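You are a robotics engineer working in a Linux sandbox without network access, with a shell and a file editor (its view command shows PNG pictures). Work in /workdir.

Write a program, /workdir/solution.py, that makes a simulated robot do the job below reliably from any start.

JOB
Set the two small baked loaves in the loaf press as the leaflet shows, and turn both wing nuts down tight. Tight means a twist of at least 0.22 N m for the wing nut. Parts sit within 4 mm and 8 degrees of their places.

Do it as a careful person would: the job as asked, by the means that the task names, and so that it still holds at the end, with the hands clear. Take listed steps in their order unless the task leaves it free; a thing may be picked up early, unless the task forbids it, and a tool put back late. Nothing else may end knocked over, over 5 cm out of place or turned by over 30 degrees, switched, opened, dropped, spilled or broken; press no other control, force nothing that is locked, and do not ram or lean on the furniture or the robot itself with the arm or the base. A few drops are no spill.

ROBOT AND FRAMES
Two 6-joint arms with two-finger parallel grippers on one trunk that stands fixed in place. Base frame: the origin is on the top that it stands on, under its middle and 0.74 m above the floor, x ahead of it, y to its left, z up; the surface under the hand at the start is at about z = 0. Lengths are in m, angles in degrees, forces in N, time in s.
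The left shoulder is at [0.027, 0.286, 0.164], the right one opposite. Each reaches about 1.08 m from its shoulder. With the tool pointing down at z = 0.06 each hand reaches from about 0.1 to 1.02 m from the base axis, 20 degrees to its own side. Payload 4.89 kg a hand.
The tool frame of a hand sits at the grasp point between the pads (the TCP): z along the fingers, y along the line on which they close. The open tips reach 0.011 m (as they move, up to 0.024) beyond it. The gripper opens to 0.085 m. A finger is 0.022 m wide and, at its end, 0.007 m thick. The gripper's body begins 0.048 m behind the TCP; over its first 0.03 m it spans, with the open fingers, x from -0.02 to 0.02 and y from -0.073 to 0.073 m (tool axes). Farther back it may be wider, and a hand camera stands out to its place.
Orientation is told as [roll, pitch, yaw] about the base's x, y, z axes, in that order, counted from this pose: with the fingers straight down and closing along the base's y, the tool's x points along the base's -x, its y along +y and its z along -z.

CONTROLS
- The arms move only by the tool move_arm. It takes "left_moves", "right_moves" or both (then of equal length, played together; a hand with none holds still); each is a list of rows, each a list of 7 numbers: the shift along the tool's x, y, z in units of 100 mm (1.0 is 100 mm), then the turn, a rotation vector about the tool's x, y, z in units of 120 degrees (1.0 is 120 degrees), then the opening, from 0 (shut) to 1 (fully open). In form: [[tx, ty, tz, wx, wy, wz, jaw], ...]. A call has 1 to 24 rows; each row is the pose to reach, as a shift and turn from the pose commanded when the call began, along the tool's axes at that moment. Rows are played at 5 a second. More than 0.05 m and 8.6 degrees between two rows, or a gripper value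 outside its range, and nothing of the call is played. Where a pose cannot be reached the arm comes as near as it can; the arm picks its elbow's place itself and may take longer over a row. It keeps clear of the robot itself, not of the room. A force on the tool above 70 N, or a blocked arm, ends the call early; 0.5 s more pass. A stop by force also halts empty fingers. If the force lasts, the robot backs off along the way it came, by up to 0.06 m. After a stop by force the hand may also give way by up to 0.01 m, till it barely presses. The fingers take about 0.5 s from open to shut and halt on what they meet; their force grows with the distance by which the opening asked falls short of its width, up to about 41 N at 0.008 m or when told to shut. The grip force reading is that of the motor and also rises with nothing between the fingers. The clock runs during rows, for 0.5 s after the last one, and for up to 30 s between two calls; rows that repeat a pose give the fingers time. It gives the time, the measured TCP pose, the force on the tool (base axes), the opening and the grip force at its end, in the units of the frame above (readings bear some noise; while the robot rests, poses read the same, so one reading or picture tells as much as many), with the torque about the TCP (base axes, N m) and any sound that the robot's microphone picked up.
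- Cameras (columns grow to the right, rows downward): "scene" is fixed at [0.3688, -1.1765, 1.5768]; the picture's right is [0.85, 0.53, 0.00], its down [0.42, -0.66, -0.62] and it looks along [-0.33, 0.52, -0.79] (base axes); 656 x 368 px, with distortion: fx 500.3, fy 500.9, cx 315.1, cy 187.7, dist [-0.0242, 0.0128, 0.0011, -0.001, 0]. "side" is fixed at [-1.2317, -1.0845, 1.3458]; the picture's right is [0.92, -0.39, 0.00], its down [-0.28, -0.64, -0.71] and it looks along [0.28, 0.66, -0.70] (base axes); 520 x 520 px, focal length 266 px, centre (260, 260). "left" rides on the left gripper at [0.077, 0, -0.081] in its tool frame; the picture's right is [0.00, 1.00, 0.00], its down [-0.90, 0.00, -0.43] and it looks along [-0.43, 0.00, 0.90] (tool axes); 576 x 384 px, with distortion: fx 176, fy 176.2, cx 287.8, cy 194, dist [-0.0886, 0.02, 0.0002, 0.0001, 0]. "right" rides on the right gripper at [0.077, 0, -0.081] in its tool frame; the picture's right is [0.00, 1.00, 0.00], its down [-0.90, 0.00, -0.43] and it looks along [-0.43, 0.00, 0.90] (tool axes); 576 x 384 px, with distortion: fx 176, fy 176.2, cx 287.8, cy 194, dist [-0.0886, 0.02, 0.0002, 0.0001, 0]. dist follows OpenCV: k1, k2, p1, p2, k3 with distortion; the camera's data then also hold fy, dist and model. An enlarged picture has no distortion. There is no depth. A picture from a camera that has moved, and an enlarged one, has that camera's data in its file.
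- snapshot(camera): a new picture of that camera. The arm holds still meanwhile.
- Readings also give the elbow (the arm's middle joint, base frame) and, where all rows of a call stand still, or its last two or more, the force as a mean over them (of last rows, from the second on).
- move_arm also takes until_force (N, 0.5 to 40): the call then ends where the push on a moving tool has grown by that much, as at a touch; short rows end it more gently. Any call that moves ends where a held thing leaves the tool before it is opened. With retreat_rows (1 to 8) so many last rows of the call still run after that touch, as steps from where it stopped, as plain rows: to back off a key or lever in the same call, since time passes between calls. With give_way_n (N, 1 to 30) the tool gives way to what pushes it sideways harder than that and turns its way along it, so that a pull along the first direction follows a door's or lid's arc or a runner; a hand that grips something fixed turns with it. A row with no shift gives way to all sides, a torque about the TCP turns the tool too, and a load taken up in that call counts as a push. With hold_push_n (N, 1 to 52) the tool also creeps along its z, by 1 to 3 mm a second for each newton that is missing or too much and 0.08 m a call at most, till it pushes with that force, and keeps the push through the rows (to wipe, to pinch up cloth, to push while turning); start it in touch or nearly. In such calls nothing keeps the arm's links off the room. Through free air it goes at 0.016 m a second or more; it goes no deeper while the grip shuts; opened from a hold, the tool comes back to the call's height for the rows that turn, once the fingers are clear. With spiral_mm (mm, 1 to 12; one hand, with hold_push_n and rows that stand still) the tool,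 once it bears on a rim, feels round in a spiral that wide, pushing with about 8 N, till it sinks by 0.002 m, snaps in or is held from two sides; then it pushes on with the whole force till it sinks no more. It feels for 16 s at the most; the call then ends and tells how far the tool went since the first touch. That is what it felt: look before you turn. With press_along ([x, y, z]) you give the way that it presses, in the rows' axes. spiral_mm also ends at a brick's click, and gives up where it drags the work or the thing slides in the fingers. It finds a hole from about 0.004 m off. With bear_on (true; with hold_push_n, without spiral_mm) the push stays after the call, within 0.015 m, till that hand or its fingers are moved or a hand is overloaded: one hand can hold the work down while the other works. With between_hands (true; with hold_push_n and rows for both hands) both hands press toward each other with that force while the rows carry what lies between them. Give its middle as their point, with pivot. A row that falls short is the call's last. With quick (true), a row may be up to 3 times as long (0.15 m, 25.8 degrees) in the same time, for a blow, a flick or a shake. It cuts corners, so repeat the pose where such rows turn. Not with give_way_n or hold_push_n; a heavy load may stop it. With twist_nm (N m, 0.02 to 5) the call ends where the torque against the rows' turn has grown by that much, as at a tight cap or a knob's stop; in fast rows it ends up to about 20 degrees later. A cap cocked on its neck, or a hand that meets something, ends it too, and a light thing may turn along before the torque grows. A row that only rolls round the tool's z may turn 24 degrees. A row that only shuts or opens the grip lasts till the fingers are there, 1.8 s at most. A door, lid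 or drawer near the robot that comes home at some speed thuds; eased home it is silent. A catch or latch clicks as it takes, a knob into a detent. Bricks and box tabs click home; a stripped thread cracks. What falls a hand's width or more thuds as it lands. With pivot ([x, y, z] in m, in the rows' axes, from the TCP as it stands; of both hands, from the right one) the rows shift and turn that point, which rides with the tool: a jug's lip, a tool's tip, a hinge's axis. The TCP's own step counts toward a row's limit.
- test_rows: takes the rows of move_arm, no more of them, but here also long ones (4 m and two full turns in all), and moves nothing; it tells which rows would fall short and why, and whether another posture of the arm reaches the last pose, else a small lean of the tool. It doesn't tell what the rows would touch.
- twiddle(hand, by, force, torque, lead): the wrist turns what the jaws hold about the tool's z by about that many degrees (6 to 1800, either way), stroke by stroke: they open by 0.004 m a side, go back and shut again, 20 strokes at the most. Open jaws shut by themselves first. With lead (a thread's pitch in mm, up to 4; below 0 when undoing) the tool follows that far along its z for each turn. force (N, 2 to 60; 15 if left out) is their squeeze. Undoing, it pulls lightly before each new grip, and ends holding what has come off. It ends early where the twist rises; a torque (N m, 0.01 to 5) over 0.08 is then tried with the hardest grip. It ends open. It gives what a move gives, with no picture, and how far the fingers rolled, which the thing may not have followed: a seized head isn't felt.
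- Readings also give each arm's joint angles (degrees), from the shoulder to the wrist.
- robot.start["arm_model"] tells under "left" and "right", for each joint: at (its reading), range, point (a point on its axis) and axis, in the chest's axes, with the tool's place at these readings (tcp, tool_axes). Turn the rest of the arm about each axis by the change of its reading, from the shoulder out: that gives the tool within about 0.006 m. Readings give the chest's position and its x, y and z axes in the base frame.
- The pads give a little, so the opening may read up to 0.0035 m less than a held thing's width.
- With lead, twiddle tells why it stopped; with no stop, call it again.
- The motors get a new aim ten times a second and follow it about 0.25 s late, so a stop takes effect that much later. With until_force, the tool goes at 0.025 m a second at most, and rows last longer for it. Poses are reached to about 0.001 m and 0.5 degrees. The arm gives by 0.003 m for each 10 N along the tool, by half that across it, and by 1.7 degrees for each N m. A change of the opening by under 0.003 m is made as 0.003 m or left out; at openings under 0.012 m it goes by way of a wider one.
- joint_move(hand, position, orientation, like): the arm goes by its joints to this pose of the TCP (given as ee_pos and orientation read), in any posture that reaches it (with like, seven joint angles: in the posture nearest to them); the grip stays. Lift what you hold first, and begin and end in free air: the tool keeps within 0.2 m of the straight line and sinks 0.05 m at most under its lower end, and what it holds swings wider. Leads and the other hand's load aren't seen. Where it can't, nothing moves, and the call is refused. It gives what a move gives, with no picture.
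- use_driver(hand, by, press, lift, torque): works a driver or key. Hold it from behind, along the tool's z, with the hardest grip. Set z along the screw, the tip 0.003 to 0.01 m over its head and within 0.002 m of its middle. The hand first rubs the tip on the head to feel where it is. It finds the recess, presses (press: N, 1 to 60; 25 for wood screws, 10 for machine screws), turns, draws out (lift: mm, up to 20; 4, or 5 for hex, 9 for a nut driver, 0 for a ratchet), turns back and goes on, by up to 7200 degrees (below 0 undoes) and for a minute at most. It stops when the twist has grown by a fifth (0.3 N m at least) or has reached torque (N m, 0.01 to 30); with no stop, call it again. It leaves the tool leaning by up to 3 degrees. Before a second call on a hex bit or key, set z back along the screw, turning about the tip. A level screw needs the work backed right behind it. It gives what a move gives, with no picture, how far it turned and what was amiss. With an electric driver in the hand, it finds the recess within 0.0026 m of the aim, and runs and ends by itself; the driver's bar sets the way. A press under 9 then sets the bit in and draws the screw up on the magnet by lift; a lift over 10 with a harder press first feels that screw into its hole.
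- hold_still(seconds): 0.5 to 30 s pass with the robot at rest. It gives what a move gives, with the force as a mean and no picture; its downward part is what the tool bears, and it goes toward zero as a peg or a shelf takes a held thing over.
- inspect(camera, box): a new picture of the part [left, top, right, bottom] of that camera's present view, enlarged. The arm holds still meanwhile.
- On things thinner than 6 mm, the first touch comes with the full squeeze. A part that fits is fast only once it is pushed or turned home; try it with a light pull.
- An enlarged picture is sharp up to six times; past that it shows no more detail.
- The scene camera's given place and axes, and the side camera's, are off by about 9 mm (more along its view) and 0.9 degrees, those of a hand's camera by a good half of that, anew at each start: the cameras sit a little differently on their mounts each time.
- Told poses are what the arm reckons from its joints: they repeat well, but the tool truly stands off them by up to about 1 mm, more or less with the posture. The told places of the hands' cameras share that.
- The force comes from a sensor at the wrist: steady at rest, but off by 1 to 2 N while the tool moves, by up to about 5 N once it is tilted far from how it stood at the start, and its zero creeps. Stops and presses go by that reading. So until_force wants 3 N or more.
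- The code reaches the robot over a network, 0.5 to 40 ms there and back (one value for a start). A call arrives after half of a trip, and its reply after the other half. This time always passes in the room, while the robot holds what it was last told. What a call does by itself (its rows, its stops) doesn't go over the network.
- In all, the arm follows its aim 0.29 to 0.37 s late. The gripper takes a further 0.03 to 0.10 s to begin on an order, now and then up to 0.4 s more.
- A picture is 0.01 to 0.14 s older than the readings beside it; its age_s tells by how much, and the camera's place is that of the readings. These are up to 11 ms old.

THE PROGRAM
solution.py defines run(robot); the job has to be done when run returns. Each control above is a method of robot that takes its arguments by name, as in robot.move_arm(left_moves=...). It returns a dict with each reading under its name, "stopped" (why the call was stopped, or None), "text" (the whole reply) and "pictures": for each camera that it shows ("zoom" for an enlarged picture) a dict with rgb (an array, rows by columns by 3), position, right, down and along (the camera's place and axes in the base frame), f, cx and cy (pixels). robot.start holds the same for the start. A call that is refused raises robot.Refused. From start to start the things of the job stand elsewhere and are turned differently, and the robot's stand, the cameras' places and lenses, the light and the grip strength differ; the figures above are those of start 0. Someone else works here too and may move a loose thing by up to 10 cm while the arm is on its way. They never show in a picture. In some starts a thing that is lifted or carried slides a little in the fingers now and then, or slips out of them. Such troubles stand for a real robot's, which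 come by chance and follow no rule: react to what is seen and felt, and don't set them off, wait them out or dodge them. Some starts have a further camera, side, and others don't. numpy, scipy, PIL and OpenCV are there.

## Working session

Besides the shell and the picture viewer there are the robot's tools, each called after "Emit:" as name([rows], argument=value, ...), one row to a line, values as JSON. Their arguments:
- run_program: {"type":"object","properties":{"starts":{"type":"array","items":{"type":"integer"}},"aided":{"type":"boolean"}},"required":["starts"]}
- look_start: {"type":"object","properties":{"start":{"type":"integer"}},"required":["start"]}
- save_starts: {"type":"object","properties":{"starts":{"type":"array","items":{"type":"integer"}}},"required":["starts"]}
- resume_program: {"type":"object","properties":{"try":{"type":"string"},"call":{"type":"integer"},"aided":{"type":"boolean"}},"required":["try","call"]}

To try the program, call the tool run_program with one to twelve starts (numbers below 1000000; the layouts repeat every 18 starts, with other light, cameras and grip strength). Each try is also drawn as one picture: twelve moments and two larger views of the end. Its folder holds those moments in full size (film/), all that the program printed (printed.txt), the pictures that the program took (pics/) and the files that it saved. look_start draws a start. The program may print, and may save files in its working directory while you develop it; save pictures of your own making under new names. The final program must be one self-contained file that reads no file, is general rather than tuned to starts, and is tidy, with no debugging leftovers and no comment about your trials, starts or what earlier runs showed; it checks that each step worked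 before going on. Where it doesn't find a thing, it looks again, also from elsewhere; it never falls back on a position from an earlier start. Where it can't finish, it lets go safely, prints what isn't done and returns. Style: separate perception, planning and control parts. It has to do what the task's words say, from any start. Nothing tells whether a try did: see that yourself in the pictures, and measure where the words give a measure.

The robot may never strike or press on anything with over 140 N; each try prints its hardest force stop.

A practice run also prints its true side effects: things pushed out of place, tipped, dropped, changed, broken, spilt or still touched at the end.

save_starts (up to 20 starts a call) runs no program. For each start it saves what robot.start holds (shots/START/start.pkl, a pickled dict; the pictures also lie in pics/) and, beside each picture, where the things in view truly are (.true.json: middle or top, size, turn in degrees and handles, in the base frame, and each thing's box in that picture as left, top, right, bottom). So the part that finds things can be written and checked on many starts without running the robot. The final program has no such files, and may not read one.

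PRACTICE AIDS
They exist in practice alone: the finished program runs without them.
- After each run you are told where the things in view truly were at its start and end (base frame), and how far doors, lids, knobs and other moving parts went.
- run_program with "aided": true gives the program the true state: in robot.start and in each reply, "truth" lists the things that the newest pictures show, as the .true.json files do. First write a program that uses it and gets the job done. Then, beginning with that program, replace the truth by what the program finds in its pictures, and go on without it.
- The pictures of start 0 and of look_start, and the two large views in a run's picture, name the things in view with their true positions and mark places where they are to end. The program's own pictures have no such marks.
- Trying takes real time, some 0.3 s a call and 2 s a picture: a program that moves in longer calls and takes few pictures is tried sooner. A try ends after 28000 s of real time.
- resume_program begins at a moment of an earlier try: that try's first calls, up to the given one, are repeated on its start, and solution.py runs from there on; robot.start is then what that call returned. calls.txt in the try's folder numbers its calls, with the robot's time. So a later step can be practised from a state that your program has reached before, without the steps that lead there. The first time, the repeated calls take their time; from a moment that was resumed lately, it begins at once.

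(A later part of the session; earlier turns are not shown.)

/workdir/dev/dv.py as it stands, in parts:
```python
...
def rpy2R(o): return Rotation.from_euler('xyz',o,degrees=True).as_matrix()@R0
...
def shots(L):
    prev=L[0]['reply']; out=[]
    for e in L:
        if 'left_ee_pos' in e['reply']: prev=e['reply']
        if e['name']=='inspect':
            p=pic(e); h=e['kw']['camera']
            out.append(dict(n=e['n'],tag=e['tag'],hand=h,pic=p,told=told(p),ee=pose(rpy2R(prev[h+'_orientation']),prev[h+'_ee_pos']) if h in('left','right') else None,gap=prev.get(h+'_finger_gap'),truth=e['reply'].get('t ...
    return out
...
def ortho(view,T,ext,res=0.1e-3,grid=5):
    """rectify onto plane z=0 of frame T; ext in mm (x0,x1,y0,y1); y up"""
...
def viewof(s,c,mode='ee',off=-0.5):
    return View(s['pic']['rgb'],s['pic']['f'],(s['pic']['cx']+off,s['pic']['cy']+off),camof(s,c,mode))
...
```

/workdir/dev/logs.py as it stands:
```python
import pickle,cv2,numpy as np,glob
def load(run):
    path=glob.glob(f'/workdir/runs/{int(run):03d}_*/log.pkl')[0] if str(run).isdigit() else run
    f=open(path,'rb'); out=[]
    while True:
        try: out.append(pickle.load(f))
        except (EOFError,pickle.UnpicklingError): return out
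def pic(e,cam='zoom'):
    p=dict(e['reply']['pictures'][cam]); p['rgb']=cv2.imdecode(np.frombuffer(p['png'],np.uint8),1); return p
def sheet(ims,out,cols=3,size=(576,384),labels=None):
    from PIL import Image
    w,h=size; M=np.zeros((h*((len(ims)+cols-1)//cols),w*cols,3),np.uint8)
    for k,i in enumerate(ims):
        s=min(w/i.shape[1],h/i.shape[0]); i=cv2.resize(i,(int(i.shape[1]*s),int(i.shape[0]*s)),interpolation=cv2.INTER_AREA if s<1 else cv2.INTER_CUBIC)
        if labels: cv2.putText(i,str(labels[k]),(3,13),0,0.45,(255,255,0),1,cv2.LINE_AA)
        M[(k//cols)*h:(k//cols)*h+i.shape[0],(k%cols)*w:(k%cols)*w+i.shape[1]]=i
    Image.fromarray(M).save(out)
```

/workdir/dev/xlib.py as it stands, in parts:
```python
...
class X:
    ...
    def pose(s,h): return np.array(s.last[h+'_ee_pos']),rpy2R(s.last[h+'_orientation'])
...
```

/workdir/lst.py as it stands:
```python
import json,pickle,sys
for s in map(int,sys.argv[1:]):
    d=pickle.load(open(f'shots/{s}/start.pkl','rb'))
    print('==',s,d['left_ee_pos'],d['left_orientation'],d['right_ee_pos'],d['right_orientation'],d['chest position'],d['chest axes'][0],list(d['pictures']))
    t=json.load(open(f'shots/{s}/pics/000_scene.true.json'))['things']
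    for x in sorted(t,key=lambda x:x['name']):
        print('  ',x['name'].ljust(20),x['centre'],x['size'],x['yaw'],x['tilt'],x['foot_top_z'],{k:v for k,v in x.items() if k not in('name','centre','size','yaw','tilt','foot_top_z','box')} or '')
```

```bash
cd /workdir && python3 lst.py 0 1 2 3 4 5 6 7 8 | cut -c1-150
```

```text
== 0 [0.5357, 0.1649, 0.3233] [-0.1, 0.0, 0.1] [0.6461, -0.3003, 0.2658] [0.0, 0.0, 0.1] [-0.0002, -0.0, 0.1639] [1.0, 0.0004, 0.0] ['scene', 'right',
   black washer         [0.47, 0.185, 0.022] [0.024, 0.024, 0.004] -90.0 0 [0.02, 0.024] 
   black washer         [0.47, 0.13, 0.022] [0.024, 0.024, 0.004] -90.0 0 [0.02, 0.024] 
   green board          [0.365, 0.045, 0.013] [0.68, 0.31, 0.025] -90.0 0 [0.0, 0.025] 
   loaf press leaflet   [0.626, 0.037, 0.133] [0.42, 0.193, 0.265] -90.0 0 [0.0, 0.265] 
   press bar            [0.397, 0.045, 0.019] [0.284, 0.032, 0.014] -90.0 0 [0.012, 0.026] 
   press base           [0.202, 0.012, 0.078] [0.29, 0.1, 0.137] -99.0 10 [-0.002, 0.158] 
   press mould          [0.463, 0.392, 0.038] [0.092, 0.058, 0.054] -85.0 14 [0.0, 0.076] 
   press mould          [0.401, 0.278, 0.039] [0.092, 0.058, 0.054] 160.0 0 [0.012, 0.066] 
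   pressing plate       [0.461, -0.141, 0.027] [0.083, 0.049, 0.029] -105.0 0 [0.012, 0.041] 
   pressing plate       [0.441, -0.301, 0.025] [0.083, 0.049, 0.029] -53.0 14 [0.0, 0.051] 
   small baked loaf     [0.38, -0.195, 0.032] [0.082, 0.048, 0.04] -87.0 0 [0.012, 0.052] 
   small baked loaf     [0.272, -0.256, 0.032] [0.082, 0.048, 0.04] 41.0 0 [0.012, 0.052] 
   wing nut             [0.47, 0.065, 0.023] [0.042, 0.017, 0.021] -90.0 0 [0.012, 0.033] 
   wing nut             [0.439, 0.044, 0.02] [0.042, 0.017, 0.021] -88.0 90 [0.006, 0.034] 
   wooden spacer        [0.215, 0.211, 0.027] [0.032, 0.032, 0.03] 89.0 0 [0.012, 0.042] 
   wooden spacer        [0.237, 0.354, 0.027] [0.032, 0.032, 0.03] 123.0 0 [0.012, 0.042] 
== 1 [0.5471, 0.1248, 0.2731] [0.0, 0.0, 0.0] [0.6283, -0.4202, 0.338] [0.0, 0.0, 0.0] [0.0001, 0.0, 0.1639] [1.0, 0.0, 0.0] ['scene', 'right', 'left'
   black washer         [0.47, 0.185, 0.022] [0.024, 0.024, 0.004] -90.0 0 [0.02, 0.024] 
   black washer         [0.47, 0.13, 0.022] [0.024, 0.024, 0.004] -90.0 0 [0.02, 0.024] 
   green board          [0.365, 0.045, 0.013] [0.68, 0.31, 0.025] -90.0 0 [0.0, 0.025] 
   loaf press leaflet   [0.625, 0.045, 0.133] [0.42, 0.193, 0.265] -90.0 0 [0.0, 0.265] 
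   press bar            [0.397, 0.045, 0.019] [0.284, 0.032, 0.014] -90.0 0 [0.012, 0.026] 
   press base           [0.218, 0.041, 0.078] [0.29, 0.1, 0.137] -178.0 1 [0.008, 0.149] 
   press mould          [0.49, 0.323, 0.039] [0.092, 0.058, 0.054] -78.0 0 [0.012, 0.066] 
   press mould          [0.382, 0.362, 0.039] [0.092, 0.058, 0.054] 86.0 0 [0.012, 0.066] 
   pressing plate       [0.473, -0.11, 0.027] [0.083, 0.049, 0.029] -90.0 0 [0.012, 0.041] 
   pressing plate       [0.492, -0.262, 0.027] [0.083, 0.049, 0.029] 144.0 0 [0.012, 0.041] 
   small baked loaf     [0.373, -0.275, 0.032] [0.082, 0.048, 0.04] -38.0 0 [0.012, 0.052] 
   small baked loaf     [0.182, -0.109, 0.02] [0.082, 0.048, 0.04] 94.0 0 [0.0, 0.04] 
   wing nut             [0.334, -0.165, 0.021] [0.042, 0.017, 0.021] 89.0 90 [0.012, 0.029] 
   wing nut             [0.378, -0.175, 0.021] [0.042, 0.017, 0.021] 34.0 90 [0.012, 0.029] 
   wooden spacer        [0.309, 0.405, 0.015] [0.032, 0.032, 0.03] -107.0 0 [0.0, 0.03] 
   wooden spacer        [0.193, 0.347, 0.015] [0.032, 0.032, 0.03] 116.0 0 [0.0, 0.03] 
== 2 [0.5443, 0.1399, 0.3385] [0.0, -0.1, 0.1] [0.5579, -0.2708, 0.3426] [0.0, 0.0, 0.0] [0.0, 0.0003, 0.1639] [1.0, 0.0, 0.0] ['scene', 'right', 'lef
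   black washer         [0.42, 0.235, 0.022] [0.024, 0.024, 0.004] -90.0 0 [0.02, 0.024] 
   black washer         [0.42, 0.18, 0.022] [0.024, 0.024, 0.004] -90.0 0 [0.02, 0.024] 
   green board          [0.315, 0.095, 0.013] [0.68, 0.31, 0.025] -90.0 0 [0.0, 0.025] 
   loaf press leaflet   [0.575, 0.095, 0.133] [0.42, 0.193, 0.265] -90.0 0 [0.0, 0.265] 
   press bar            [0.347, 0.095, 0.019] [0.284, 0.032, 0.014] -90.0 0 [0.012, 0.026] 
   press base           [0.245, 0.095, 0.08] [0.29, 0.1, 0.137] -90.0 0 [0.012, 0.149] 
   press mould          [0.415, 0.34, 0.039] [0.092, 0.058, 0.054] -92.0 0 [0.012, 0.066] 
   press mould          [0.32, 0.34, 0.039] [0.092, 0.058, 0.054] -88.0 0 [0.012, 0.066] 
   pressing plate       [0.423, -0.06, 0.027] [0.083, 0.049, 0.029] -90.0 0 [0.012, 0.041] 
   pressing plate       [0.457, -0.204, 0.027] [0.083, 0.049, 0.029] 70.0 0 [0.012, 0.041] 
   small baked loaf     [0.33, -0.268, 0.027] [0.082, 0.048, 0.04] 136.0 12 [-0.002, 0.057] 
   small baked loaf     [0.131, -0.025, 0.02] [0.082, 0.048, 0.04] 85.0 0 [0.0, 0.04] 
   wing nut             [0.346, -0.089, 0.021] [0.042, 0.017, 0.021] 97.0 90 [0.012, 0.029] 
   wing nut             [0.418, 0.08, 0.021] [0.042, 0.017, 0.021] -35.0 90 [0.012, 0.029] 
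   wooden spacer        [0.256, 0.296, 0.027] [0.032, 0.032, 0.03] -90.0 0 [0.012, 0.042] 
   wooden spacer        [0.161, 0.299, 0.027] [0.032, 0.032, 0.03] -81.0 0 [0.012, 0.042] 
== 3 [0.5306, 0.1835, 0.2647] [0.0, -0.1, 0.0] [0.5906, -0.3989, 0.2573] [0.0, 0.0, 0.0] [-0.0001, -0.0001, 0.1641] [1.0, 0.0, 0.0] ['scene', 'right',
   black washer         [0.47, 0.185, 0.022] [0.024, 0.024, 0.004] -90.0 0 [0.02, 0.024] 
   black washer         [0.47, 0.13, 0.022] [0.024, 0.024, 0.004] -90.0 0 [0.02, 0.024] 
   green board          [0.365, 0.045, 0.013] [0.68, 0.31, 0.025] -90.0 0 [0.0, 0.025] 
   loaf press leaflet   [0.625, 0.045, 0.133] [0.42, 0.193, 0.265] -90.0 0 [0.0, 0.265] 
   press bar            [0.397, 0.045, 0.019] [0.284, 0.032, 0.014] -90.0 0 [0.012, 0.026] 
   press base           [0.192, 0.018, 0.077] [0.29, 0.1, 0.137] -80.0 10 [-0.001, 0.156] 
   press mould          [0.477, 0.372, 0.039] [0.092, 0.058, 0.054] -2.0 0 [0.012, 0.066] 
   press mould          [0.425, 0.281, 0.039] [0.092, 0.058, 0.054] 15.0 0 [0.012, 0.066] 
   pressing plate       [0.473, -0.11, 0.027] [0.083, 0.049, 0.029] -90.0 0 [0.012, 0.041] 
   pressing plate       [0.453, -0.309, 0.024] [0.083, 0.049, 0.029] -117.0 12 [0.0, 0.048] 
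   small baked loaf     [0.38, -0.195, 0.032] [0.082, 0.048, 0.04] -87.0 0 [0.012, 0.052] 
   small baked loaf     [0.198, -0.184, 0.029] [0.082, 0.048, 0.04] -158.0 15 [-0.002, 0.061] 
   wing nut             [0.449, 0.063, 0.021] [0.042, 0.017, 0.021] 104.0 90 [0.012, 0.029] 
   wing nut             [0.493, -0.038, 0.021] [0.042, 0.017, 0.021] 137.0 90 [0.012, 0.029] 
   wooden spacer        [0.192, 0.235, 0.015] [0.032, 0.032, 0.03] -66.0 0 [0.0, 0.03] 
   wooden spacer        [0.18, 0.354, 0.015] [0.032, 0.032, 0.03] -85.0 90 [-0.006, 0.036] 
== 4 [0.5805, 0.1632, 0.3259] [0.0, 0.0, 0.0] [0.4932, -0.2677, 0.3293] [0.0, 0.0, -0.1] [-0.0, -0.0001, 0.1641] [1.0, 0.0, 0.0] ['scene', 'right', 'l
   black washer         [0.47, 0.135, 0.022] [0.024, 0.024, 0.004] -90.0 0 [0.02, 0.024] 
   black washer         [0.47, 0.08, 0.022] [0.024, 0.024, 0.004] -90.0 0 [0.02, 0.024] 
   green board          [0.365, -0.005, 0.013] [0.68, 0.31, 0.025] -90.0 0 [0.0, 0.025] 
   loaf press leaflet   [0.625, -0.005, 0.133] [0.42, 0.193, 0.265] -90.0 0 [0.0, 0.265] 
   press bar            [0.397, -0.005, 0.019] [0.284, 0.032, 0.014] -90.0 0 [0.012, 0.026] 
   press base           [0.252, -0.033, 0.08] [0.29, 0.1, 0.137] -101.0 0 [0.012, 0.149] 
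   press mould          [0.503, 0.307, 0.039] [0.092, 0.058, 0.054] 170.0 0 [0.012, 0.066] 
   press mould          [0.365, 0.267, 0.039] [0.092, 0.058, 0.054] 85.0 0 [0.012, 0.066] 
   pressing plate       [0.47, -0.085, 0.027] [0.083, 0.049, 0.029] 71.0 0 [0.012, 0.041] 
   pressing plate       [0.4, -0.351, 0.026] [0.083, 0.049, 0.029] 73.0 14 [0.0, 0.051] 
   small baked loaf     [0.498, -0.287, 0.032] [0.082, 0.048, 0.04] -166.0 0 [0.012, 0.052] 
   small baked loaf     [0.213, -0.288, 0.032] [0.082, 0.048, 0.04] -72.0 0 [0.012, 0.052] 
   wing nut             [0.321, 0.161, 0.02] [0.042, 0.017, 0.021] 43.0 90 [0.006, 0.034] 
   wing nut             [0.36, -0.042, 0.02] [0.042, 0.017, 0.021] 90.0 90 [0.006, 0.034] 
   wooden spacer        [0.25, 0.31, 0.027] [0.032, 0.032, 0.03] 110.0 0 [0.012, 0.042] 
   wooden spacer        [0.192, 0.304, 0.02] [0.032, 0.032, 0.03] 141.0 30 [-0.003, 0.044] 
== 5 [0.5863, 0.3505, 0.3241] [0.0, 0.0, 0.0] [0.514, -0.2229, 0.2911] [0.0, 0.1, -0.1] [-0.0001, 0.0, 0.1641] [1.0, 0.0, 0.0] ['scene', 'right', 'lef
   black washer         [0.411, 0.232, 0.022] [0.024, 0.024, 0.004] -90.0 0 [0.02, 0.024] 
   black washer         [0.411, 0.177, 0.022] [0.024, 0.024, 0.004] -90.0 0 [0.02, 0.024] 
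   loaf press leaflet   [0.575, 0.095, 0.133] [0.42, 0.193, 0.265] -90.0 0 [0.0, 0.265] 
   press bar            [0.338, 0.092, 0.019] [0.284, 0.032, 0.014] -90.0 0 [0.012, 0.026] 
   press base           [0.237, 0.091, 0.08] [0.29, 0.1, 0.137] -90.0 0 [0.012, 0.149] 
   press mould          [0.478, 0.376, 0.035] [0.092, 0.058, 0.054] -82.0 15 [0.0, 0.07] 
   press mould          [0.307, 0.409, 0.039] [0.092, 0.058, 0.054] 47.0 0 [0.012, 0.066] 
   pressing plate       [0.415, -0.063, 0.027] [0.083, 0.049, 0.029] -90.0 0 [0.012, 0.041] 
   pressing plate       [0.47, -0.21, 0.025] [0.083, 0.049, 0.029] 147.0 13 [0.0, 0.05] 
   small baked loaf     [0.316, -0.206, 0.032] [0.082, 0.048, 0.04] 128.0 0 [0.012, 0.052] 
   small baked loaf     [0.197, -0.159, 0.032] [0.082, 0.048, 0.04] 127.0 0 [0.012, 0.052] 
   wing nut             [0.411, 0.112, 0.023] [0.042, 0.017, 0.021] -90.0 0 [0.012, 0.033] 
   wing nut             [0.329, -0.084, 0.021] [0.042, 0.017, 0.021] -65.0 90 [0.012, 0.029] 
   wooden spacer        [0.176, 0.465, 0.015] [0.032, 0.032, 0.03] 7.0 90 [-0.006, 0.036] 
   wooden spacer        [0.134, 0.308, 0.015] [0.032, 0.032, 0.03] 10.0 0 [0.0, 0.03] 
== 6 [0.5227, 0.2031, 0.3496] [0.1, -0.1, -0.1] [0.5085, -0.3079, 0.3368] [0.0, 0.0, 0.1] [-0.0001, -0.0, 0.164] [1.0, 0.0004, 0.0] ['scene', 'right',
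   black washer         [0.47, 0.185, 0.022] [0.024, 0.024, 0.004] -90.0 0 [0.02, 0.024] 
   black washer         [0.47, 0.13, 0.022] [0.024, 0.024, 0.004] -90.0 0 [0.02, 0.024] 
   green board          [0.365, 0.045, 0.013] [0.68, 0.31, 0.025] -90.0 0 [0.0, 0.025] 
   loaf press leaflet   [0.625, 0.045, 0.133] [0.42, 0.193, 0.265] -90.0 0 [0.0, 0.265] 
   press bar            [0.397, 0.045, 0.019] [0.284, 0.032, 0.014] -90.0 0 [0.012, 0.026] 
   press base           [0.295, 0.045, 0.08] [0.29, 0.1, 0.137] -90.0 0 [0.012, 0.149] 
   press mould          [0.47, 0.332, 0.039] [0.092, 0.058, 0.054] 148.0 0 [0.012, 0.066] 
   press mould          [0.34, 0.332, 0.039] [0.092, 0.058, 0.054] 142.0 0 [0.012, 0.066] 
   pressing plate       [0.473, -0.11, 0.027] [0.083, 0.049, 0.029] -90.0 0 [0.012, 0.041] 
   pressing plate       [0.542, -0.252, 0.023] [0.083, 0.049, 0.029] -40.0 10 [0.0, 0.046] 
   small baked loaf     [0.38, -0.195, 0.032] [0.082, 0.048, 0.04] -87.0 0 [0.012, 0.052] 
   small baked loaf     [0.241, -0.162, 0.032] [0.082, 0.048, 0.04] -149.0 0 [0.012, 0.052] 
   wing nut             [0.458, 0.045, 0.02] [0.042, 0.017, 0.021] 28.0 90 [0.006, 0.034] 
   wing nut             [0.336, 0.244, 0.02] [0.042, 0.017, 0.021] 164.0 90 [0.006, 0.034] 
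   wooden spacer        [0.191, 0.239, 0.02] [0.032, 0.032, 0.03] 174.0 27 [-0.003, 0.043] 
   wooden spacer        [0.172, 0.324, 0.015] [0.032, 0.032, 0.03] -92.0 90 [-0.006, 0.036] 
== 7 [0.5554, 0.0772, 0.288] [-0.1, -0.1, 0.0] [0.4525, -0.3316, 0.3159] [0.1, 0.1, 0.0] [0.0001, 0.0002, 0.164] [1.0, 0.0004, 0.0] ['scene', 'right',
   black washer         [0.37, 0.135, 0.022] [0.024, 0.024, 0.004] -90.0 0 [0.02, 0.024] 
   black washer         [0.37, 0.08, 0.022] [0.024, 0.024, 0.004] -90.0 0 [0.02, 0.024] 
   green board          [0.265, -0.005, 0.013] [0.68, 0.31, 0.025] -90.0 0 [0.0, 0.025] 
   loaf press leaflet   [0.525, -0.005, 0.133] [0.42, 0.193, 0.265] -90.0 0 [0.0, 0.265] 
   press bar            [0.297, -0.005, 0.019] [0.284, 0.032, 0.014] -90.0 0 [0.012, 0.026] 
   press base           [0.195, -0.005, 0.08] [0.29, 0.1, 0.137] -90.0 0 [0.012, 0.149] 
   press mould          [0.406, 0.327, 0.039] [0.092, 0.058, 0.054] 90.0 0 [0.012, 0.066] 
   press mould          [0.258, 0.228, 0.039] [0.092, 0.058, 0.054] -66.0 0 [0.012, 0.066] 
   pressing plate       [0.373, -0.16, 0.027] [0.083, 0.049, 0.029] -90.0 0 [0.012, 0.041] 
   pressing plate       [0.462, -0.289, 0.021] [0.083, 0.049, 0.029] -144.0 8 [0.0, 0.042] 
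   small baked loaf     [0.35, -0.326, 0.032] [0.082, 0.048, 0.04] 64.0 0 [0.012, 0.052] 
   small baked loaf     [0.145, -0.243, 0.032] [0.082, 0.048, 0.04] 137.0 0 [0.012, 0.052] 
   wing nut             [0.37, 0.015, 0.023] [0.042, 0.017, 0.021] -90.0 0 [0.012, 0.033] 
   wing nut             [0.37, -0.061, 0.023] [0.042, 0.017, 0.021] -90.0 0 [0.012, 0.033] 
   wooden spacer        [0.152, 0.334, 0.027] [0.032, 0.032, 0.03] -136.0 0 [0.012, 0.042] 
   wooden spacer        [0.093, 0.092, 0.02] [0.032, 0.032, 0.03] -85.0 26 [-0.001, 0.042] 
== 8 [0.4744, -0.0008, 0.275] [0.0, 0.0, 0.0] [0.4422, -0.3448, 0.3523] [0.0, 0.0, 0.1] [-0.0001, -0.0, 0.164] [1.0, 0.0, 0.0] ['scene', 'right', 'lef
   black washer         [0.47, 0.085, 0.022] [0.024, 0.024, 0.004] -90.0 0 [0.02, 0.024] 
   black washer         [0.47, 0.03, 0.022] [0.024, 0.024, 0.004] -90.0 0 [0.02, 0.024] 
   green board          [0.365, -0.055, 0.013] [0.68, 0.31, 0.025] -90.0 0 [0.0, 0.025] 
   loaf press leaflet   [0.625, -0.055, 0.133] [0.42, 0.193, 0.265] -90.0 0 [0.0, 0.265] 
   press bar            [0.397, -0.055, 0.019] [0.284, 0.032, 0.014] -90.0 0 [0.012, 0.026] 
   press base           [0.187, -0.057, 0.077] [0.29, 0.1, 0.137] -113.0 5 [-0.001, 0.156] 
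   press mould          [0.483, 0.228, 0.039] [0.092, 0.058, 0.054] 90.0 0 [0.012, 0.066] 
   press mould          [0.37, 0.19, 0.039] [0.092, 0.058, 0.054] -88.0 0 [0.012, 0.066] 
   pressing plate       [0.473, -0.21, 0.027] [0.083, 0.049, 0.029] -90.0 0 [0.012, 0.041] 
   pressing plate       [0.497, -0.363, 0.027] [0.083, 0.049, 0.029] 52.0 0 [0.012, 0.041] 
   small baked loaf     [0.38, -0.295, 0.032] [0.082, 0.048, 0.04] -87.0 0 [0.012, 0.052] 
   small baked loaf     [0.25, -0.368, 0.032] [0.082, 0.048, 0.04] 66.0 0 [0.012, 0.052] 
   wing nut             [0.47, -0.035, 0.023] [0.042, 0.017, 0.021] -90.0 0 [0.012, 0.033] 
   wing nut             [0.473, -0.093, 0.021] [0.042, 0.017, 0.021] 82.0 90 [0.012, 0.029] 
   wooden spacer        [0.178, 0.294, 0.015] [0.032, 0.032, 0.03] 53.0 90 [-0.006, 0.036] 
   wooden spacer        [0.242, 0.209, 0.027] [0.032, 0.032, 0.03] 123.0 0 [0.012, 0.042] 
```

View /workdir/start0/pics/000_scene.png

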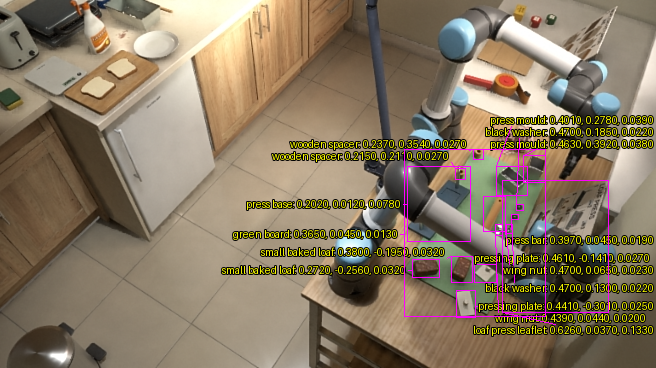

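```bash
cd /workdir && python3 lst.py 9 10 11 12 13 14 15 16 17 | grep -v -e washer -e leaflet -e "press bar" | cut -c1-110 | sed 's/\[0.0[0-9]*, 0.0[0-9]*, 0.0[0-9]*\] \(-\?[0-9]*\.0\)/\1/; s/  */ /g'
```

```text
== 9 [0.6207, 0.1847, 0.3129] [0.0, 0.0, 0.0] [0.5505, -0.3215, 0.3533] [0.0, 0.1, 0.1] [-0.0002, 0.0001, 0.16
 green board [0.365, 0.045, 0.013] [0.68, 0.31, 0.025] -90.0 0 [0.0, 0.025] 
 press base [0.295, 0.045, 0.08] [0.29, 0.1, 0.137] -90.0 0 [0.012, 0.149] 
 press mould [0.466, 0.357, 0.039] 66.0 0 [0.012, 0.066] 
 press mould [0.339, 0.34, 0.039] -143.0 0 [0.012, 0.066] 
 pressing plate [0.47, -0.093, 0.027] 84.0 0 [0.012, 0.041] 
 pressing plate [0.527, -0.253, 0.025] 13.0 14 [0.0, 0.051] 
 small baked loaf [0.399, -0.228, 0.032] 80.0 0 [0.012, 0.052] 
 small baked loaf [0.18, -0.071, 0.02] 83.0 0 [0.0, 0.04] 
 wing nut [0.47, 0.065, 0.023] -90.0 0 [0.012, 0.033] 
 wing nut [0.464, 0.009, 0.021] 85.0 90 [0.012, 0.029] 
 wooden spacer [0.218, 0.373, 0.027] 93.0 0 [0.012, 0.042] 
 wooden spacer [0.168, 0.274, 0.015] -102.0 90 [-0.006, 0.036] 
== 10 [0.637, 0.2178, 0.2829] [-0.2, 0.1, -0.3] [0.557, -0.3308, 0.2643] [0.0, 0.0, 0.1] [-0.0001, 0.0001, 0.1
 green board [0.365, 0.045, 0.013] [0.68, 0.31, 0.025] -90.0 0 [0.0, 0.025] 
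 press base [0.295, 0.045, 0.08] [0.29, 0.1, 0.137] -90.0 0 [0.012, 0.149] 
 press mould [0.505, 0.373, 0.039] 114.0 0 [0.012, 0.066] 
 press mould [0.366, 0.316, 0.039] -139.0 0 [0.012, 0.066] 
 pressing plate [0.473, -0.11, 0.027] -90.0 0 [0.012, 0.041] 
 pressing plate [0.498, -0.246, 0.027] -128.0 0 [0.012, 0.041] 
 small baked loaf [0.373, -0.257, 0.032] 84.0 0 [0.012, 0.052] 
 small baked loaf [0.214, -0.165, 0.032] -63.0 0 [0.012, 0.052] 
 wing nut [0.459, 0.047, 0.021] 163.0 90 [0.012, 0.029] 
 wing nut [0.454, -0.011, 0.021] -168.0 90 [0.012, 0.029] 
 wooden spacer [0.212, 0.367, 0.027] 84.0 0 [0.012, 0.042] 
 wooden spacer [0.233, 0.308, 0.027] 159.0 0 [0.012, 0.042] 
== 11 [0.5362, 0.3074, 0.3616] [0.0, 0.0, 0.0] [0.5358, -0.1674, 0.3259] [0.0, 0.0, 0.1] [0.0001, 0.0, 0.1639]
 press base [0.245, 0.095, 0.08] [0.29, 0.1, 0.137] -90.0 0 [0.012, 0.149] 
 press mould [0.426, 0.385, 0.039] -143.0 0 [0.012, 0.066] 
 press mould [0.301, 0.377, 0.039] -71.0 0 [0.012, 0.066] 
 pressing plate [0.423, -0.06, 0.027] -90.0 0 [0.012, 0.041] 
 pressing plate [0.454, -0.199, 0.027] 104.0 0 [0.012, 0.041] 
 small baked loaf [0.334, -0.179, 0.032] 59.0 0 [0.012, 0.052] 
 small baked loaf [0.246, -0.111, 0.032] 74.0 0 [0.012, 0.052] 
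 wing nut [0.405, 0.015, 0.021] 30.0 90 [0.012, 0.029] 
 wing nut [0.358, 0.286, 0.021] -114.0 90 [0.012, 0.029] 
 wooden spacer [0.192, 0.277, 0.027] -43.0 0 [0.012, 0.042] 
 wooden spacer [0.187, 0.382, 0.027] -30.0 0 [0.012, 0.042] 
== 12 [0.5261, 0.1947, 0.3022] [0.0, 0.1, 0.0] [0.6479, -0.3153, 0.2627] [0.0, -0.1, 0.1] [0.0, -0.0, 0.164] [
 green board [0.365, 0.045, 0.013] [0.68, 0.31, 0.025] -90.0 0 [0.0, 0.025] 
 press base [0.192, -0.024, 0.078] [0.29, 0.1, 0.137] 75.0 8 [-0.002, 0.158] 
 press mould [0.494, 0.353, 0.039] -128.0 0 [0.012, 0.066] 
 press mould [0.362, 0.272, 0.039] -55.0 0 [0.012, 0.066] 
 pressing plate [0.473, -0.11, 0.027] -90.0 0 [0.012, 0.041] 
 pressing plate [0.531, -0.259, 0.024] -177.0 14 [0.0, 0.049] 
 small baked loaf [0.416, -0.207, 0.032] -179.0 0 [0.012, 0.052] 
 small baked loaf [0.291, -0.282, 0.032] -67.0 0 [0.012, 0.052] 
 wing nut [0.489, 0.083, 0.021] 8.0 90 [0.012, 0.029] 
 wing nut [0.492, 0.025, 0.021] 49.0 90 [0.012, 0.029] 
 wooden spacer [0.225, 0.335, 0.027] -25.0 0 [0.012, 0.042] 
 wooden spacer [0.249, 0.188, 0.027] 133.0 0 [0.012, 0.042] 
== 13 [0.4942, 0.2671, 0.3299] [0.0, -0.1, 0.0] [0.5578, -0.2312, 0.3227] [0.0, 0.0, 0.0] [-0.0, -0.0, 0.1641]
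 green board [0.365, 0.045, 0.013] [0.68, 0.31, 0.025] -90.0 0 [0.0, 0.025] 
 press base [0.182, 0.025, 0.077] [0.29, 0.1, 0.137] -62.0 5 [-0.001, 0.155] 
 press mould [0.478, 0.398, 0.036] -8.0 17 [0.0, 0.072] 
 press mould [0.37, 0.29, 0.039] -88.0 0 [0.012, 0.066] 
 pressing plate [0.473, -0.11, 0.027] -90.0 0 [0.012, 0.041] 
 pressing plate [0.473, -0.225, 0.027] -90.0 0 [0.012, 0.041] 
 small baked loaf [0.379, -0.215, 0.032] -49.0 0 [0.012, 0.052] 
 small baked loaf [0.248, -0.21, 0.032] -34.0 0 [0.012, 0.052] 
 wing nut [0.35, 0.216, 0.02] -2.0 90 [0.006, 0.034] 
 wing nut [0.471, 0.064, 0.02] 91.0 90 [0.006, 0.034] 
 wooden spacer [0.232, 0.222, 0.027] 140.0 0 [0.012, 0.042] 
 wooden spacer [0.171, 0.302, 0.015] 97.0 90 [-0.006, 0.036] 
== 14 [0.5567, 0.0677, 0.2703] [0.0, 0.0, 0.0] [0.5755, -0.4314, 0.3659] [0.0, 0.1, 0.0] [0.0001, 0.0, 0.164] 
 green board [0.315, -0.005, 0.013] [0.68, 0.31, 0.025] -90.0 0 [0.0, 0.025] 
 press base [0.191, -0.112, 0.08] [0.29, 0.1, 0.137] -96.0 0 [0.012, 0.149] 
 press mould [0.415, 0.313, 0.039] 125.0 0 [0.012, 0.066] 
 press mould [0.317, 0.274, 0.039] 93.0 0 [0.012, 0.066] 
 pressing plate [0.423, -0.16, 0.027] -90.0 0 [0.012, 0.041] 
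 pressing plate [0.403, -0.368, 0.023] -56.0 10 [0.0, 0.045] 
 small baked loaf [0.33, -0.245, 0.032] -87.0 0 [0.012, 0.052] 
 small baked loaf [0.237, -0.339, 0.032] -20.0 0 [0.012, 0.052] 
 wing nut [0.276, 0.106, 0.021] -112.0 90 [0.012, 0.029] 
 wing nut [0.302, -0.163, 0.021] -100.0 90 [0.012, 0.029] 
 wooden spacer [0.193, 0.181, 0.027] 111.0 0 [0.012, 0.042] 
 wooden spacer [0.239, 0.313, 0.027] 8.0 0 [0.012, 0.042] 
== 15 [0.6024, 0.2157, 0.2936] [0.0, 0.0, 0.0] [0.4816, -0.2877, 0.3447] [0.0, 0.0, 0.0] [0.0001, 0.0002, 0.16
 green board [0.365, 0.045, 0.013] [0.68, 0.31, 0.025] -90.0 0 [0.0, 0.025] 
 press base [0.181, 0.026, 0.076] [0.29, 0.1, 0.137] -70.0 5 [-0.001, 0.153] 
 press mould [0.403, 0.4, 0.036] 173.0 16 [0.0, 0.072] 
 press mould [0.436, 0.28, 0.039] -150.0 0 [0.012, 0.066] 
 pressing plate [0.396, -0.151, 0.027] -8.0 0 [0.012, 0.041] 
 pressing plate [0.555, -0.279, 0.015] 81.0 0 [0.0, 0.029] 
 small baked loaf [0.385, -0.275, 0.032] 71.0 0 [0.012, 0.052] 
 small baked loaf [0.193, -0.227, 0.029] 32.0 14 [-0.002, 0.059] 
 wing nut [0.327, 0.02, 0.021] -178.0 90 [0.012, 0.029] 
 wing nut [0.348, 0.127, 0.021] 86.0 90 [0.012, 0.029] 
 wooden spacer [0.184, 0.364, 0.015] -94.0 90 [-0.006, 0.036] 
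 wooden spacer [0.28, 0.252, 0.027] -142.0 0 [0.012, 0.042] 
== 16 [0.6172, 0.2356, 0.3327] [0.0, 0.0, 0.0] [0.4978, -0.2589, 0.318] [0.0, 0.0, 0.0] [-0.0, 0.0001, 0.1639]
 press base [0.225, 0.046, 0.08] [0.29, 0.1, 0.137] -114.0 0 [0.012, 0.149] 
 press mould [0.487, 0.347, 0.039] -88.0 0 [0.012, 0.066] 
 press mould [0.361, 0.359, 0.039] -165.0 0 [0.012, 0.066] 
 pressing plate [0.473, -0.11, 0.027] -90.0 0 [0.012, 0.041] 
 pressing plate [0.545, -0.296, 0.021] 45.0 18 [0.0, 0.043] 
 small baked loaf [0.38, -0.195, 0.032] -87.0 0 [0.012, 0.052] 
 small baked loaf [0.223, -0.234, 0.032] -55.0 0 [0.012, 0.052] 
 wing nut [0.479, 0.078, 0.021] 83.0 90 [0.012, 0.029] 
 wing nut [0.47, -0.011, 0.023] -90.0 0 [0.012, 0.033] 
 wooden spacer [0.221, 0.275, 0.027] 51.0 0 [0.012, 0.042] 
 wooden spacer [0.194, 0.366, 0.015] 21.0 0 [0.0, 0.03] 
== 17 [0.5296, 0.1853, 0.3495] [0.0, 0.0, 0.0] [0.5957, -0.3907, 0.3118] [-0.1, 0.0, 0.1] [-0.0, -0.0, 0.1641]
 green board [0.359, 0.034, 0.013] [0.68, 0.31, 0.025] -89.0 0 [0.0, 0.025] 
 press base [0.269, -0.06, 0.08] [0.29, 0.1, 0.137] -96.0 0 [0.012, 0.149] 
 press mould [0.486, 0.364, 0.039] 171.0 0 [0.012, 0.066] 
 press mould [0.36, 0.279, 0.039] -87.0 0 [0.012, 0.066] 
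 pressing plate [0.465, -0.103, 0.027] -58.0 0 [0.012, 0.041] 
 pressing plate [0.427, -0.3, 0.027] -21.0 0 [0.012, 0.041] 
 small baked loaf [0.378, -0.206, 0.032] -86.0 0 [0.012, 0.052] 
 small baked loaf [0.299, -0.285, 0.032] -71.0 0 [0.012, 0.052] 
 wing nut [0.352, 0.2, 0.021] -173.0 90 [0.012, 0.029] 
 wing nut [0.458, 0.07, 0.021] -123.0 90 [0.012, 0.029] 
 wooden spacer [0.27, 0.204, 0.027] -115.0 0 [0.012, 0.042] 
 wooden spacer [0.29, 0.371, 0.027] 70.0 0 [0.012, 0.042] 
```

```bash
cd /workdir && python3 - <<'E'
import pickle,json
d=pickle.load(open('shots/0/start.pkl','rb'))
print(d.keys())
print(json.dumps(d['arm_model'])[:3000])
print({k:(v if k!='rgb' else v.shape) for k,v in d['pictures']['left'].items()})
E
ls runs/006_start7 runs/006_start7/film | head -40; cat runs/006_start7/calls.txt | head -5 | cut -c1-200
```

```text
dict_keys(['stopped', 'text', 't', 'left_ee_pos', 'left_orientation', 'left_contact_force', 'left_ft_torque', 'left_finger_gap', 'left_grip_force', 'left_joint angles', 'left_elbow', 'right_ee_pos', 'right_orientation', 'right_contact_force', 'right_ft_torque', 'right_finger_gap', 'right_grip_force', 'right_joint angles', 'right_elbow', 'chest position', 'chest axes', 'pictures', 'arm_model'])
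{"left": {"at": [13.81, 4.25, 0.0, 89.06, 93.35, 89.9, 13.86], "range": [[-170.0, 170.0], [-95.0, 112.0], [0.0, 0.0], [2.0, 164.0], [-66.0, 273.0], [-170.0, 170.0], [-175.0, 175.0]], "point": [[0.06, 0.42, 0.0], [0.0271, 0.286, 0.0], [0.0271, 0.286, 0.0], [0.0889, 0.4057, 0.4239], [0.4689, 0.3123, 0.4013], [0.4386, 0.189, 0.4013], [0.5358, 0.1649, 0.3014]], "axis": [[0.0, 0.0, -1.0], [0.2387, 0.9711, 0.0], [0.0, 0.0, 0.0], [0.2387, 0.9711, 0.0], [-0.2387, -0.9711, 0.0], [0.9711, -0.2387, 0.0009], [-0.0005, 0.0019, 1.0]], "slides": [false, false, false, false, false, false, false], "tcp": [0.5359, 0.1646, 0.1593], "tool_axes": [[-1.0, -0.0009, -0.0005], [-0.0009, 1.0, -0.0019], [0.0005, -0.0019, -1.0]]}, "right": {"at": [-1.41, 13.21, 0.0, 87.06, 100.29, 90.03, -1.44], "range": [[-170.0, 170.0], [-95.0, 112.0], [0.0, 0.0], [2.0, 164.0], [-66.0, 273.0], [-170.0, 170.0], [-175.0, 175.0]], "point": [[0.06, -0.42, 0.0], [0.0634, -0.282, 0.0], [0.0634, -0.282, 0.0], [0.1573, -0.4154, 0.4138], [0.5429, -0.4249, 0.3439], [0.546, -0.2979, 0.3439], [0.646, -0.3004, 0.244]], "axis": [[0.0, 0.0, 1.0], [0.0246, 0.9997, 0.0], [0.0, 0.0, 0.0], [0.0246, 0.9997, 0.0], [-0.0246, -0.9997, 0.0], [-0.9997, 0.0246, -0.0004], [0.0004, -0.0006, -1.0]], "slides": [false, false, false, false, false, false, false], "tcp": [0.6461, -0.3005, 0.1019], "tool_axes": [[-1.0, -0.0006, -0.0004], [-0.0006, 1.0, -0.0006], [0.0004, -0.0006, -1.0]]}}
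{'position': array([0.4596, 0.1658, 0.4051]), 'right': array([-0.003 ,  1.    , -0.0011]), 'down': array([0.9025, 0.0032, 0.4306]), 'along': array([ 4.306e-01,  3.000e-04, -9.025e-01]), 'f': 176.0, 'cx': 287.8, 'cy': 194.0, 'fy': 176.2, 'dist': array([-0.0886,  0.02  ,  0.0002,  0.0001,  0.    ]), 'model': 'radial', 'age_s': 0.069, 'rgb': (384, 576, 3)}
runs/006_start7:
calls.txt
film
film.png
log.pkl
pics
printed.txt
solution.py

runs/006_start7/film:
00_0s.png
01_34s.png
02_43s.png
03_74s.png
04_87s.png
05_104s.png
06_121s.png
07_139s.png
08_158s.png
09_191s.png
10_204s.png
11_223s.png
1 1.8 s move_arm
2 3.7 s move_arm
3 6.8 s move_arm
4 7.9 s move_arm
5 9.0 s hold_still
```

```bash
cd /workdir && python3 - <<'E'
exec(open('dev/dv.py').read())
L=load(4); A=shots(L)
from collections import Counter
print(Counter(s['tag'] for s in A))
G=[s for s in A if s['tag']=='gripper']
for s in G: print(s['hand'],s['ee'][:3,3],s['box'],s['gap'])
sheet([s['pic']['rgb'] for s in G],'/tmp/g.png',cols=2)
for e in L:
    if e['name']=='test_rows': print(e['reply'])
for e in L:
    if e['tag']=='gripper' and e['name']=='move_arm': print(e['reply']['left_ee_pos'],e['reply']['left_orientation'],e['reply']['left_finger_gap'],e['reply']['right_ee_pos'],e['reply']['right_orientation'],e['reply']['right_finger_gap'])
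E
```

```text
Counter({'cal': 14, 'nut': 5, 'washer': 5, 'hole': 5, 'plate': 5, 'mould': 5, 'loaf': 5, 'finger': 3, 'gripper': 3, 'stud': 2, 'post': 2, 'ridge': 2, 'spacer': 2})
right [ 0.3497 -0.2204  0.2997] [202, 196, 394, 323] 0.0852
right [ 0.3496 -0.2204  0.2997] [202, 196, 394, 323] 0.0852
right [ 0.3496 -0.2204  0.2997] [232, 197, 344, 272] 0.0852
[0.3499, 0.0499, 0.2203] [0.1, 0.1, 90.0] 0.0852 [0.3496, -0.2204, 0.2997] [-0.3, -45.1, 90.1] 0.0852
[0.3499, 0.0498, 0.2202] [0.1, -0.4, 90.2] 0.0337 [0.3496, -0.2204, 0.2997] [-0.3, -45.1, 90.1] 0.0852
[0.3494, 0.4003, 0.298] [-0.4, 0.0, 0.2] 0.0852 [0.3496, -0.2204, 0.2997] [-0.3, -45.1, 90.2] 0.0852
[0.3496, 0.4005, 0.2981] [-0.2, 0.0, 0.2] 0.0852 [0.351, -0.2997, 0.3006] [0.0, 0.1, 0.1] 0.0852
[0.3496, 0.4005, 0.2981] [-0.2, 0.0, 0.2] 0.0852 [0.35, -0.3269, 0.1251] [0.2, 0.1, 64.0] 0.0852
```

View /tmp/g.png

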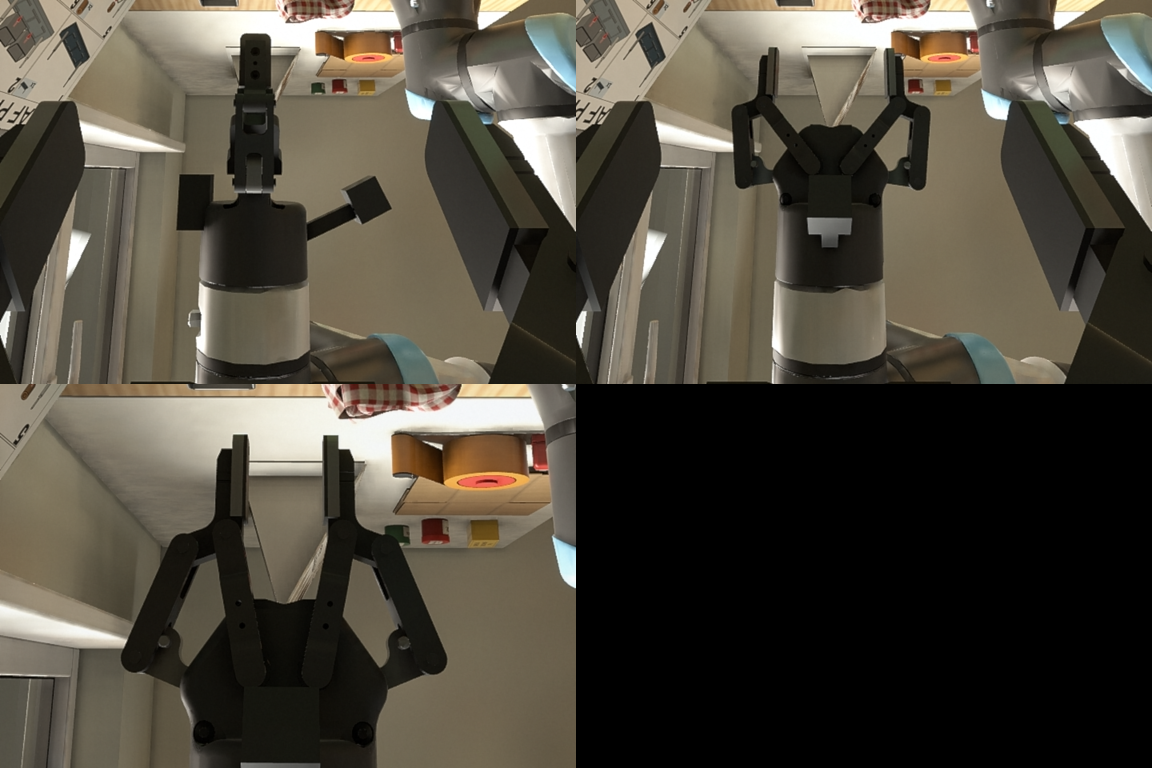

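```bash
cd /workdir && python3 - <<'E'
exec(open('dev/dv.py').read())
L=load(4); A=shots(L)
G=[s for s in A if s['tag']=='gripper']
poses=[]
prev=None
for e in L:
    if 'left_ee_pos' in e['reply']: prev=e['reply']
    if e['tag']=='gripper' and e['name']=='inspect': poses.append(pose(rpy2R(prev['left_orientation']),prev['left_ee_pos'])); print(prev['left_orientation'])
ims=[]
for k,(s,T) in enumerate(zip(G,poses)):
    v=viewof(s,np.zeros(6))
    ax=np.array([[1,0,0],[0,0,1],[0,-1,0]]).T if k==0 else np.array([[0,1,0],[0,0,1],[1,0,0]]).T
    im=ortho(v,T@pose(ax),(-100,100,-200,40),0.4e-3,grid=20)
    im=(255*(im/255.)**0.6).astype(np.uint8); ims.append(im)
sheet(ims,'/tmp/g.png',cols=3,size=(500,600))
E
```

```text
[0.0, 0.2, -0.1]
[0.1, 0.2, 89.9]
[0.1, -0.4, 90.2]
```

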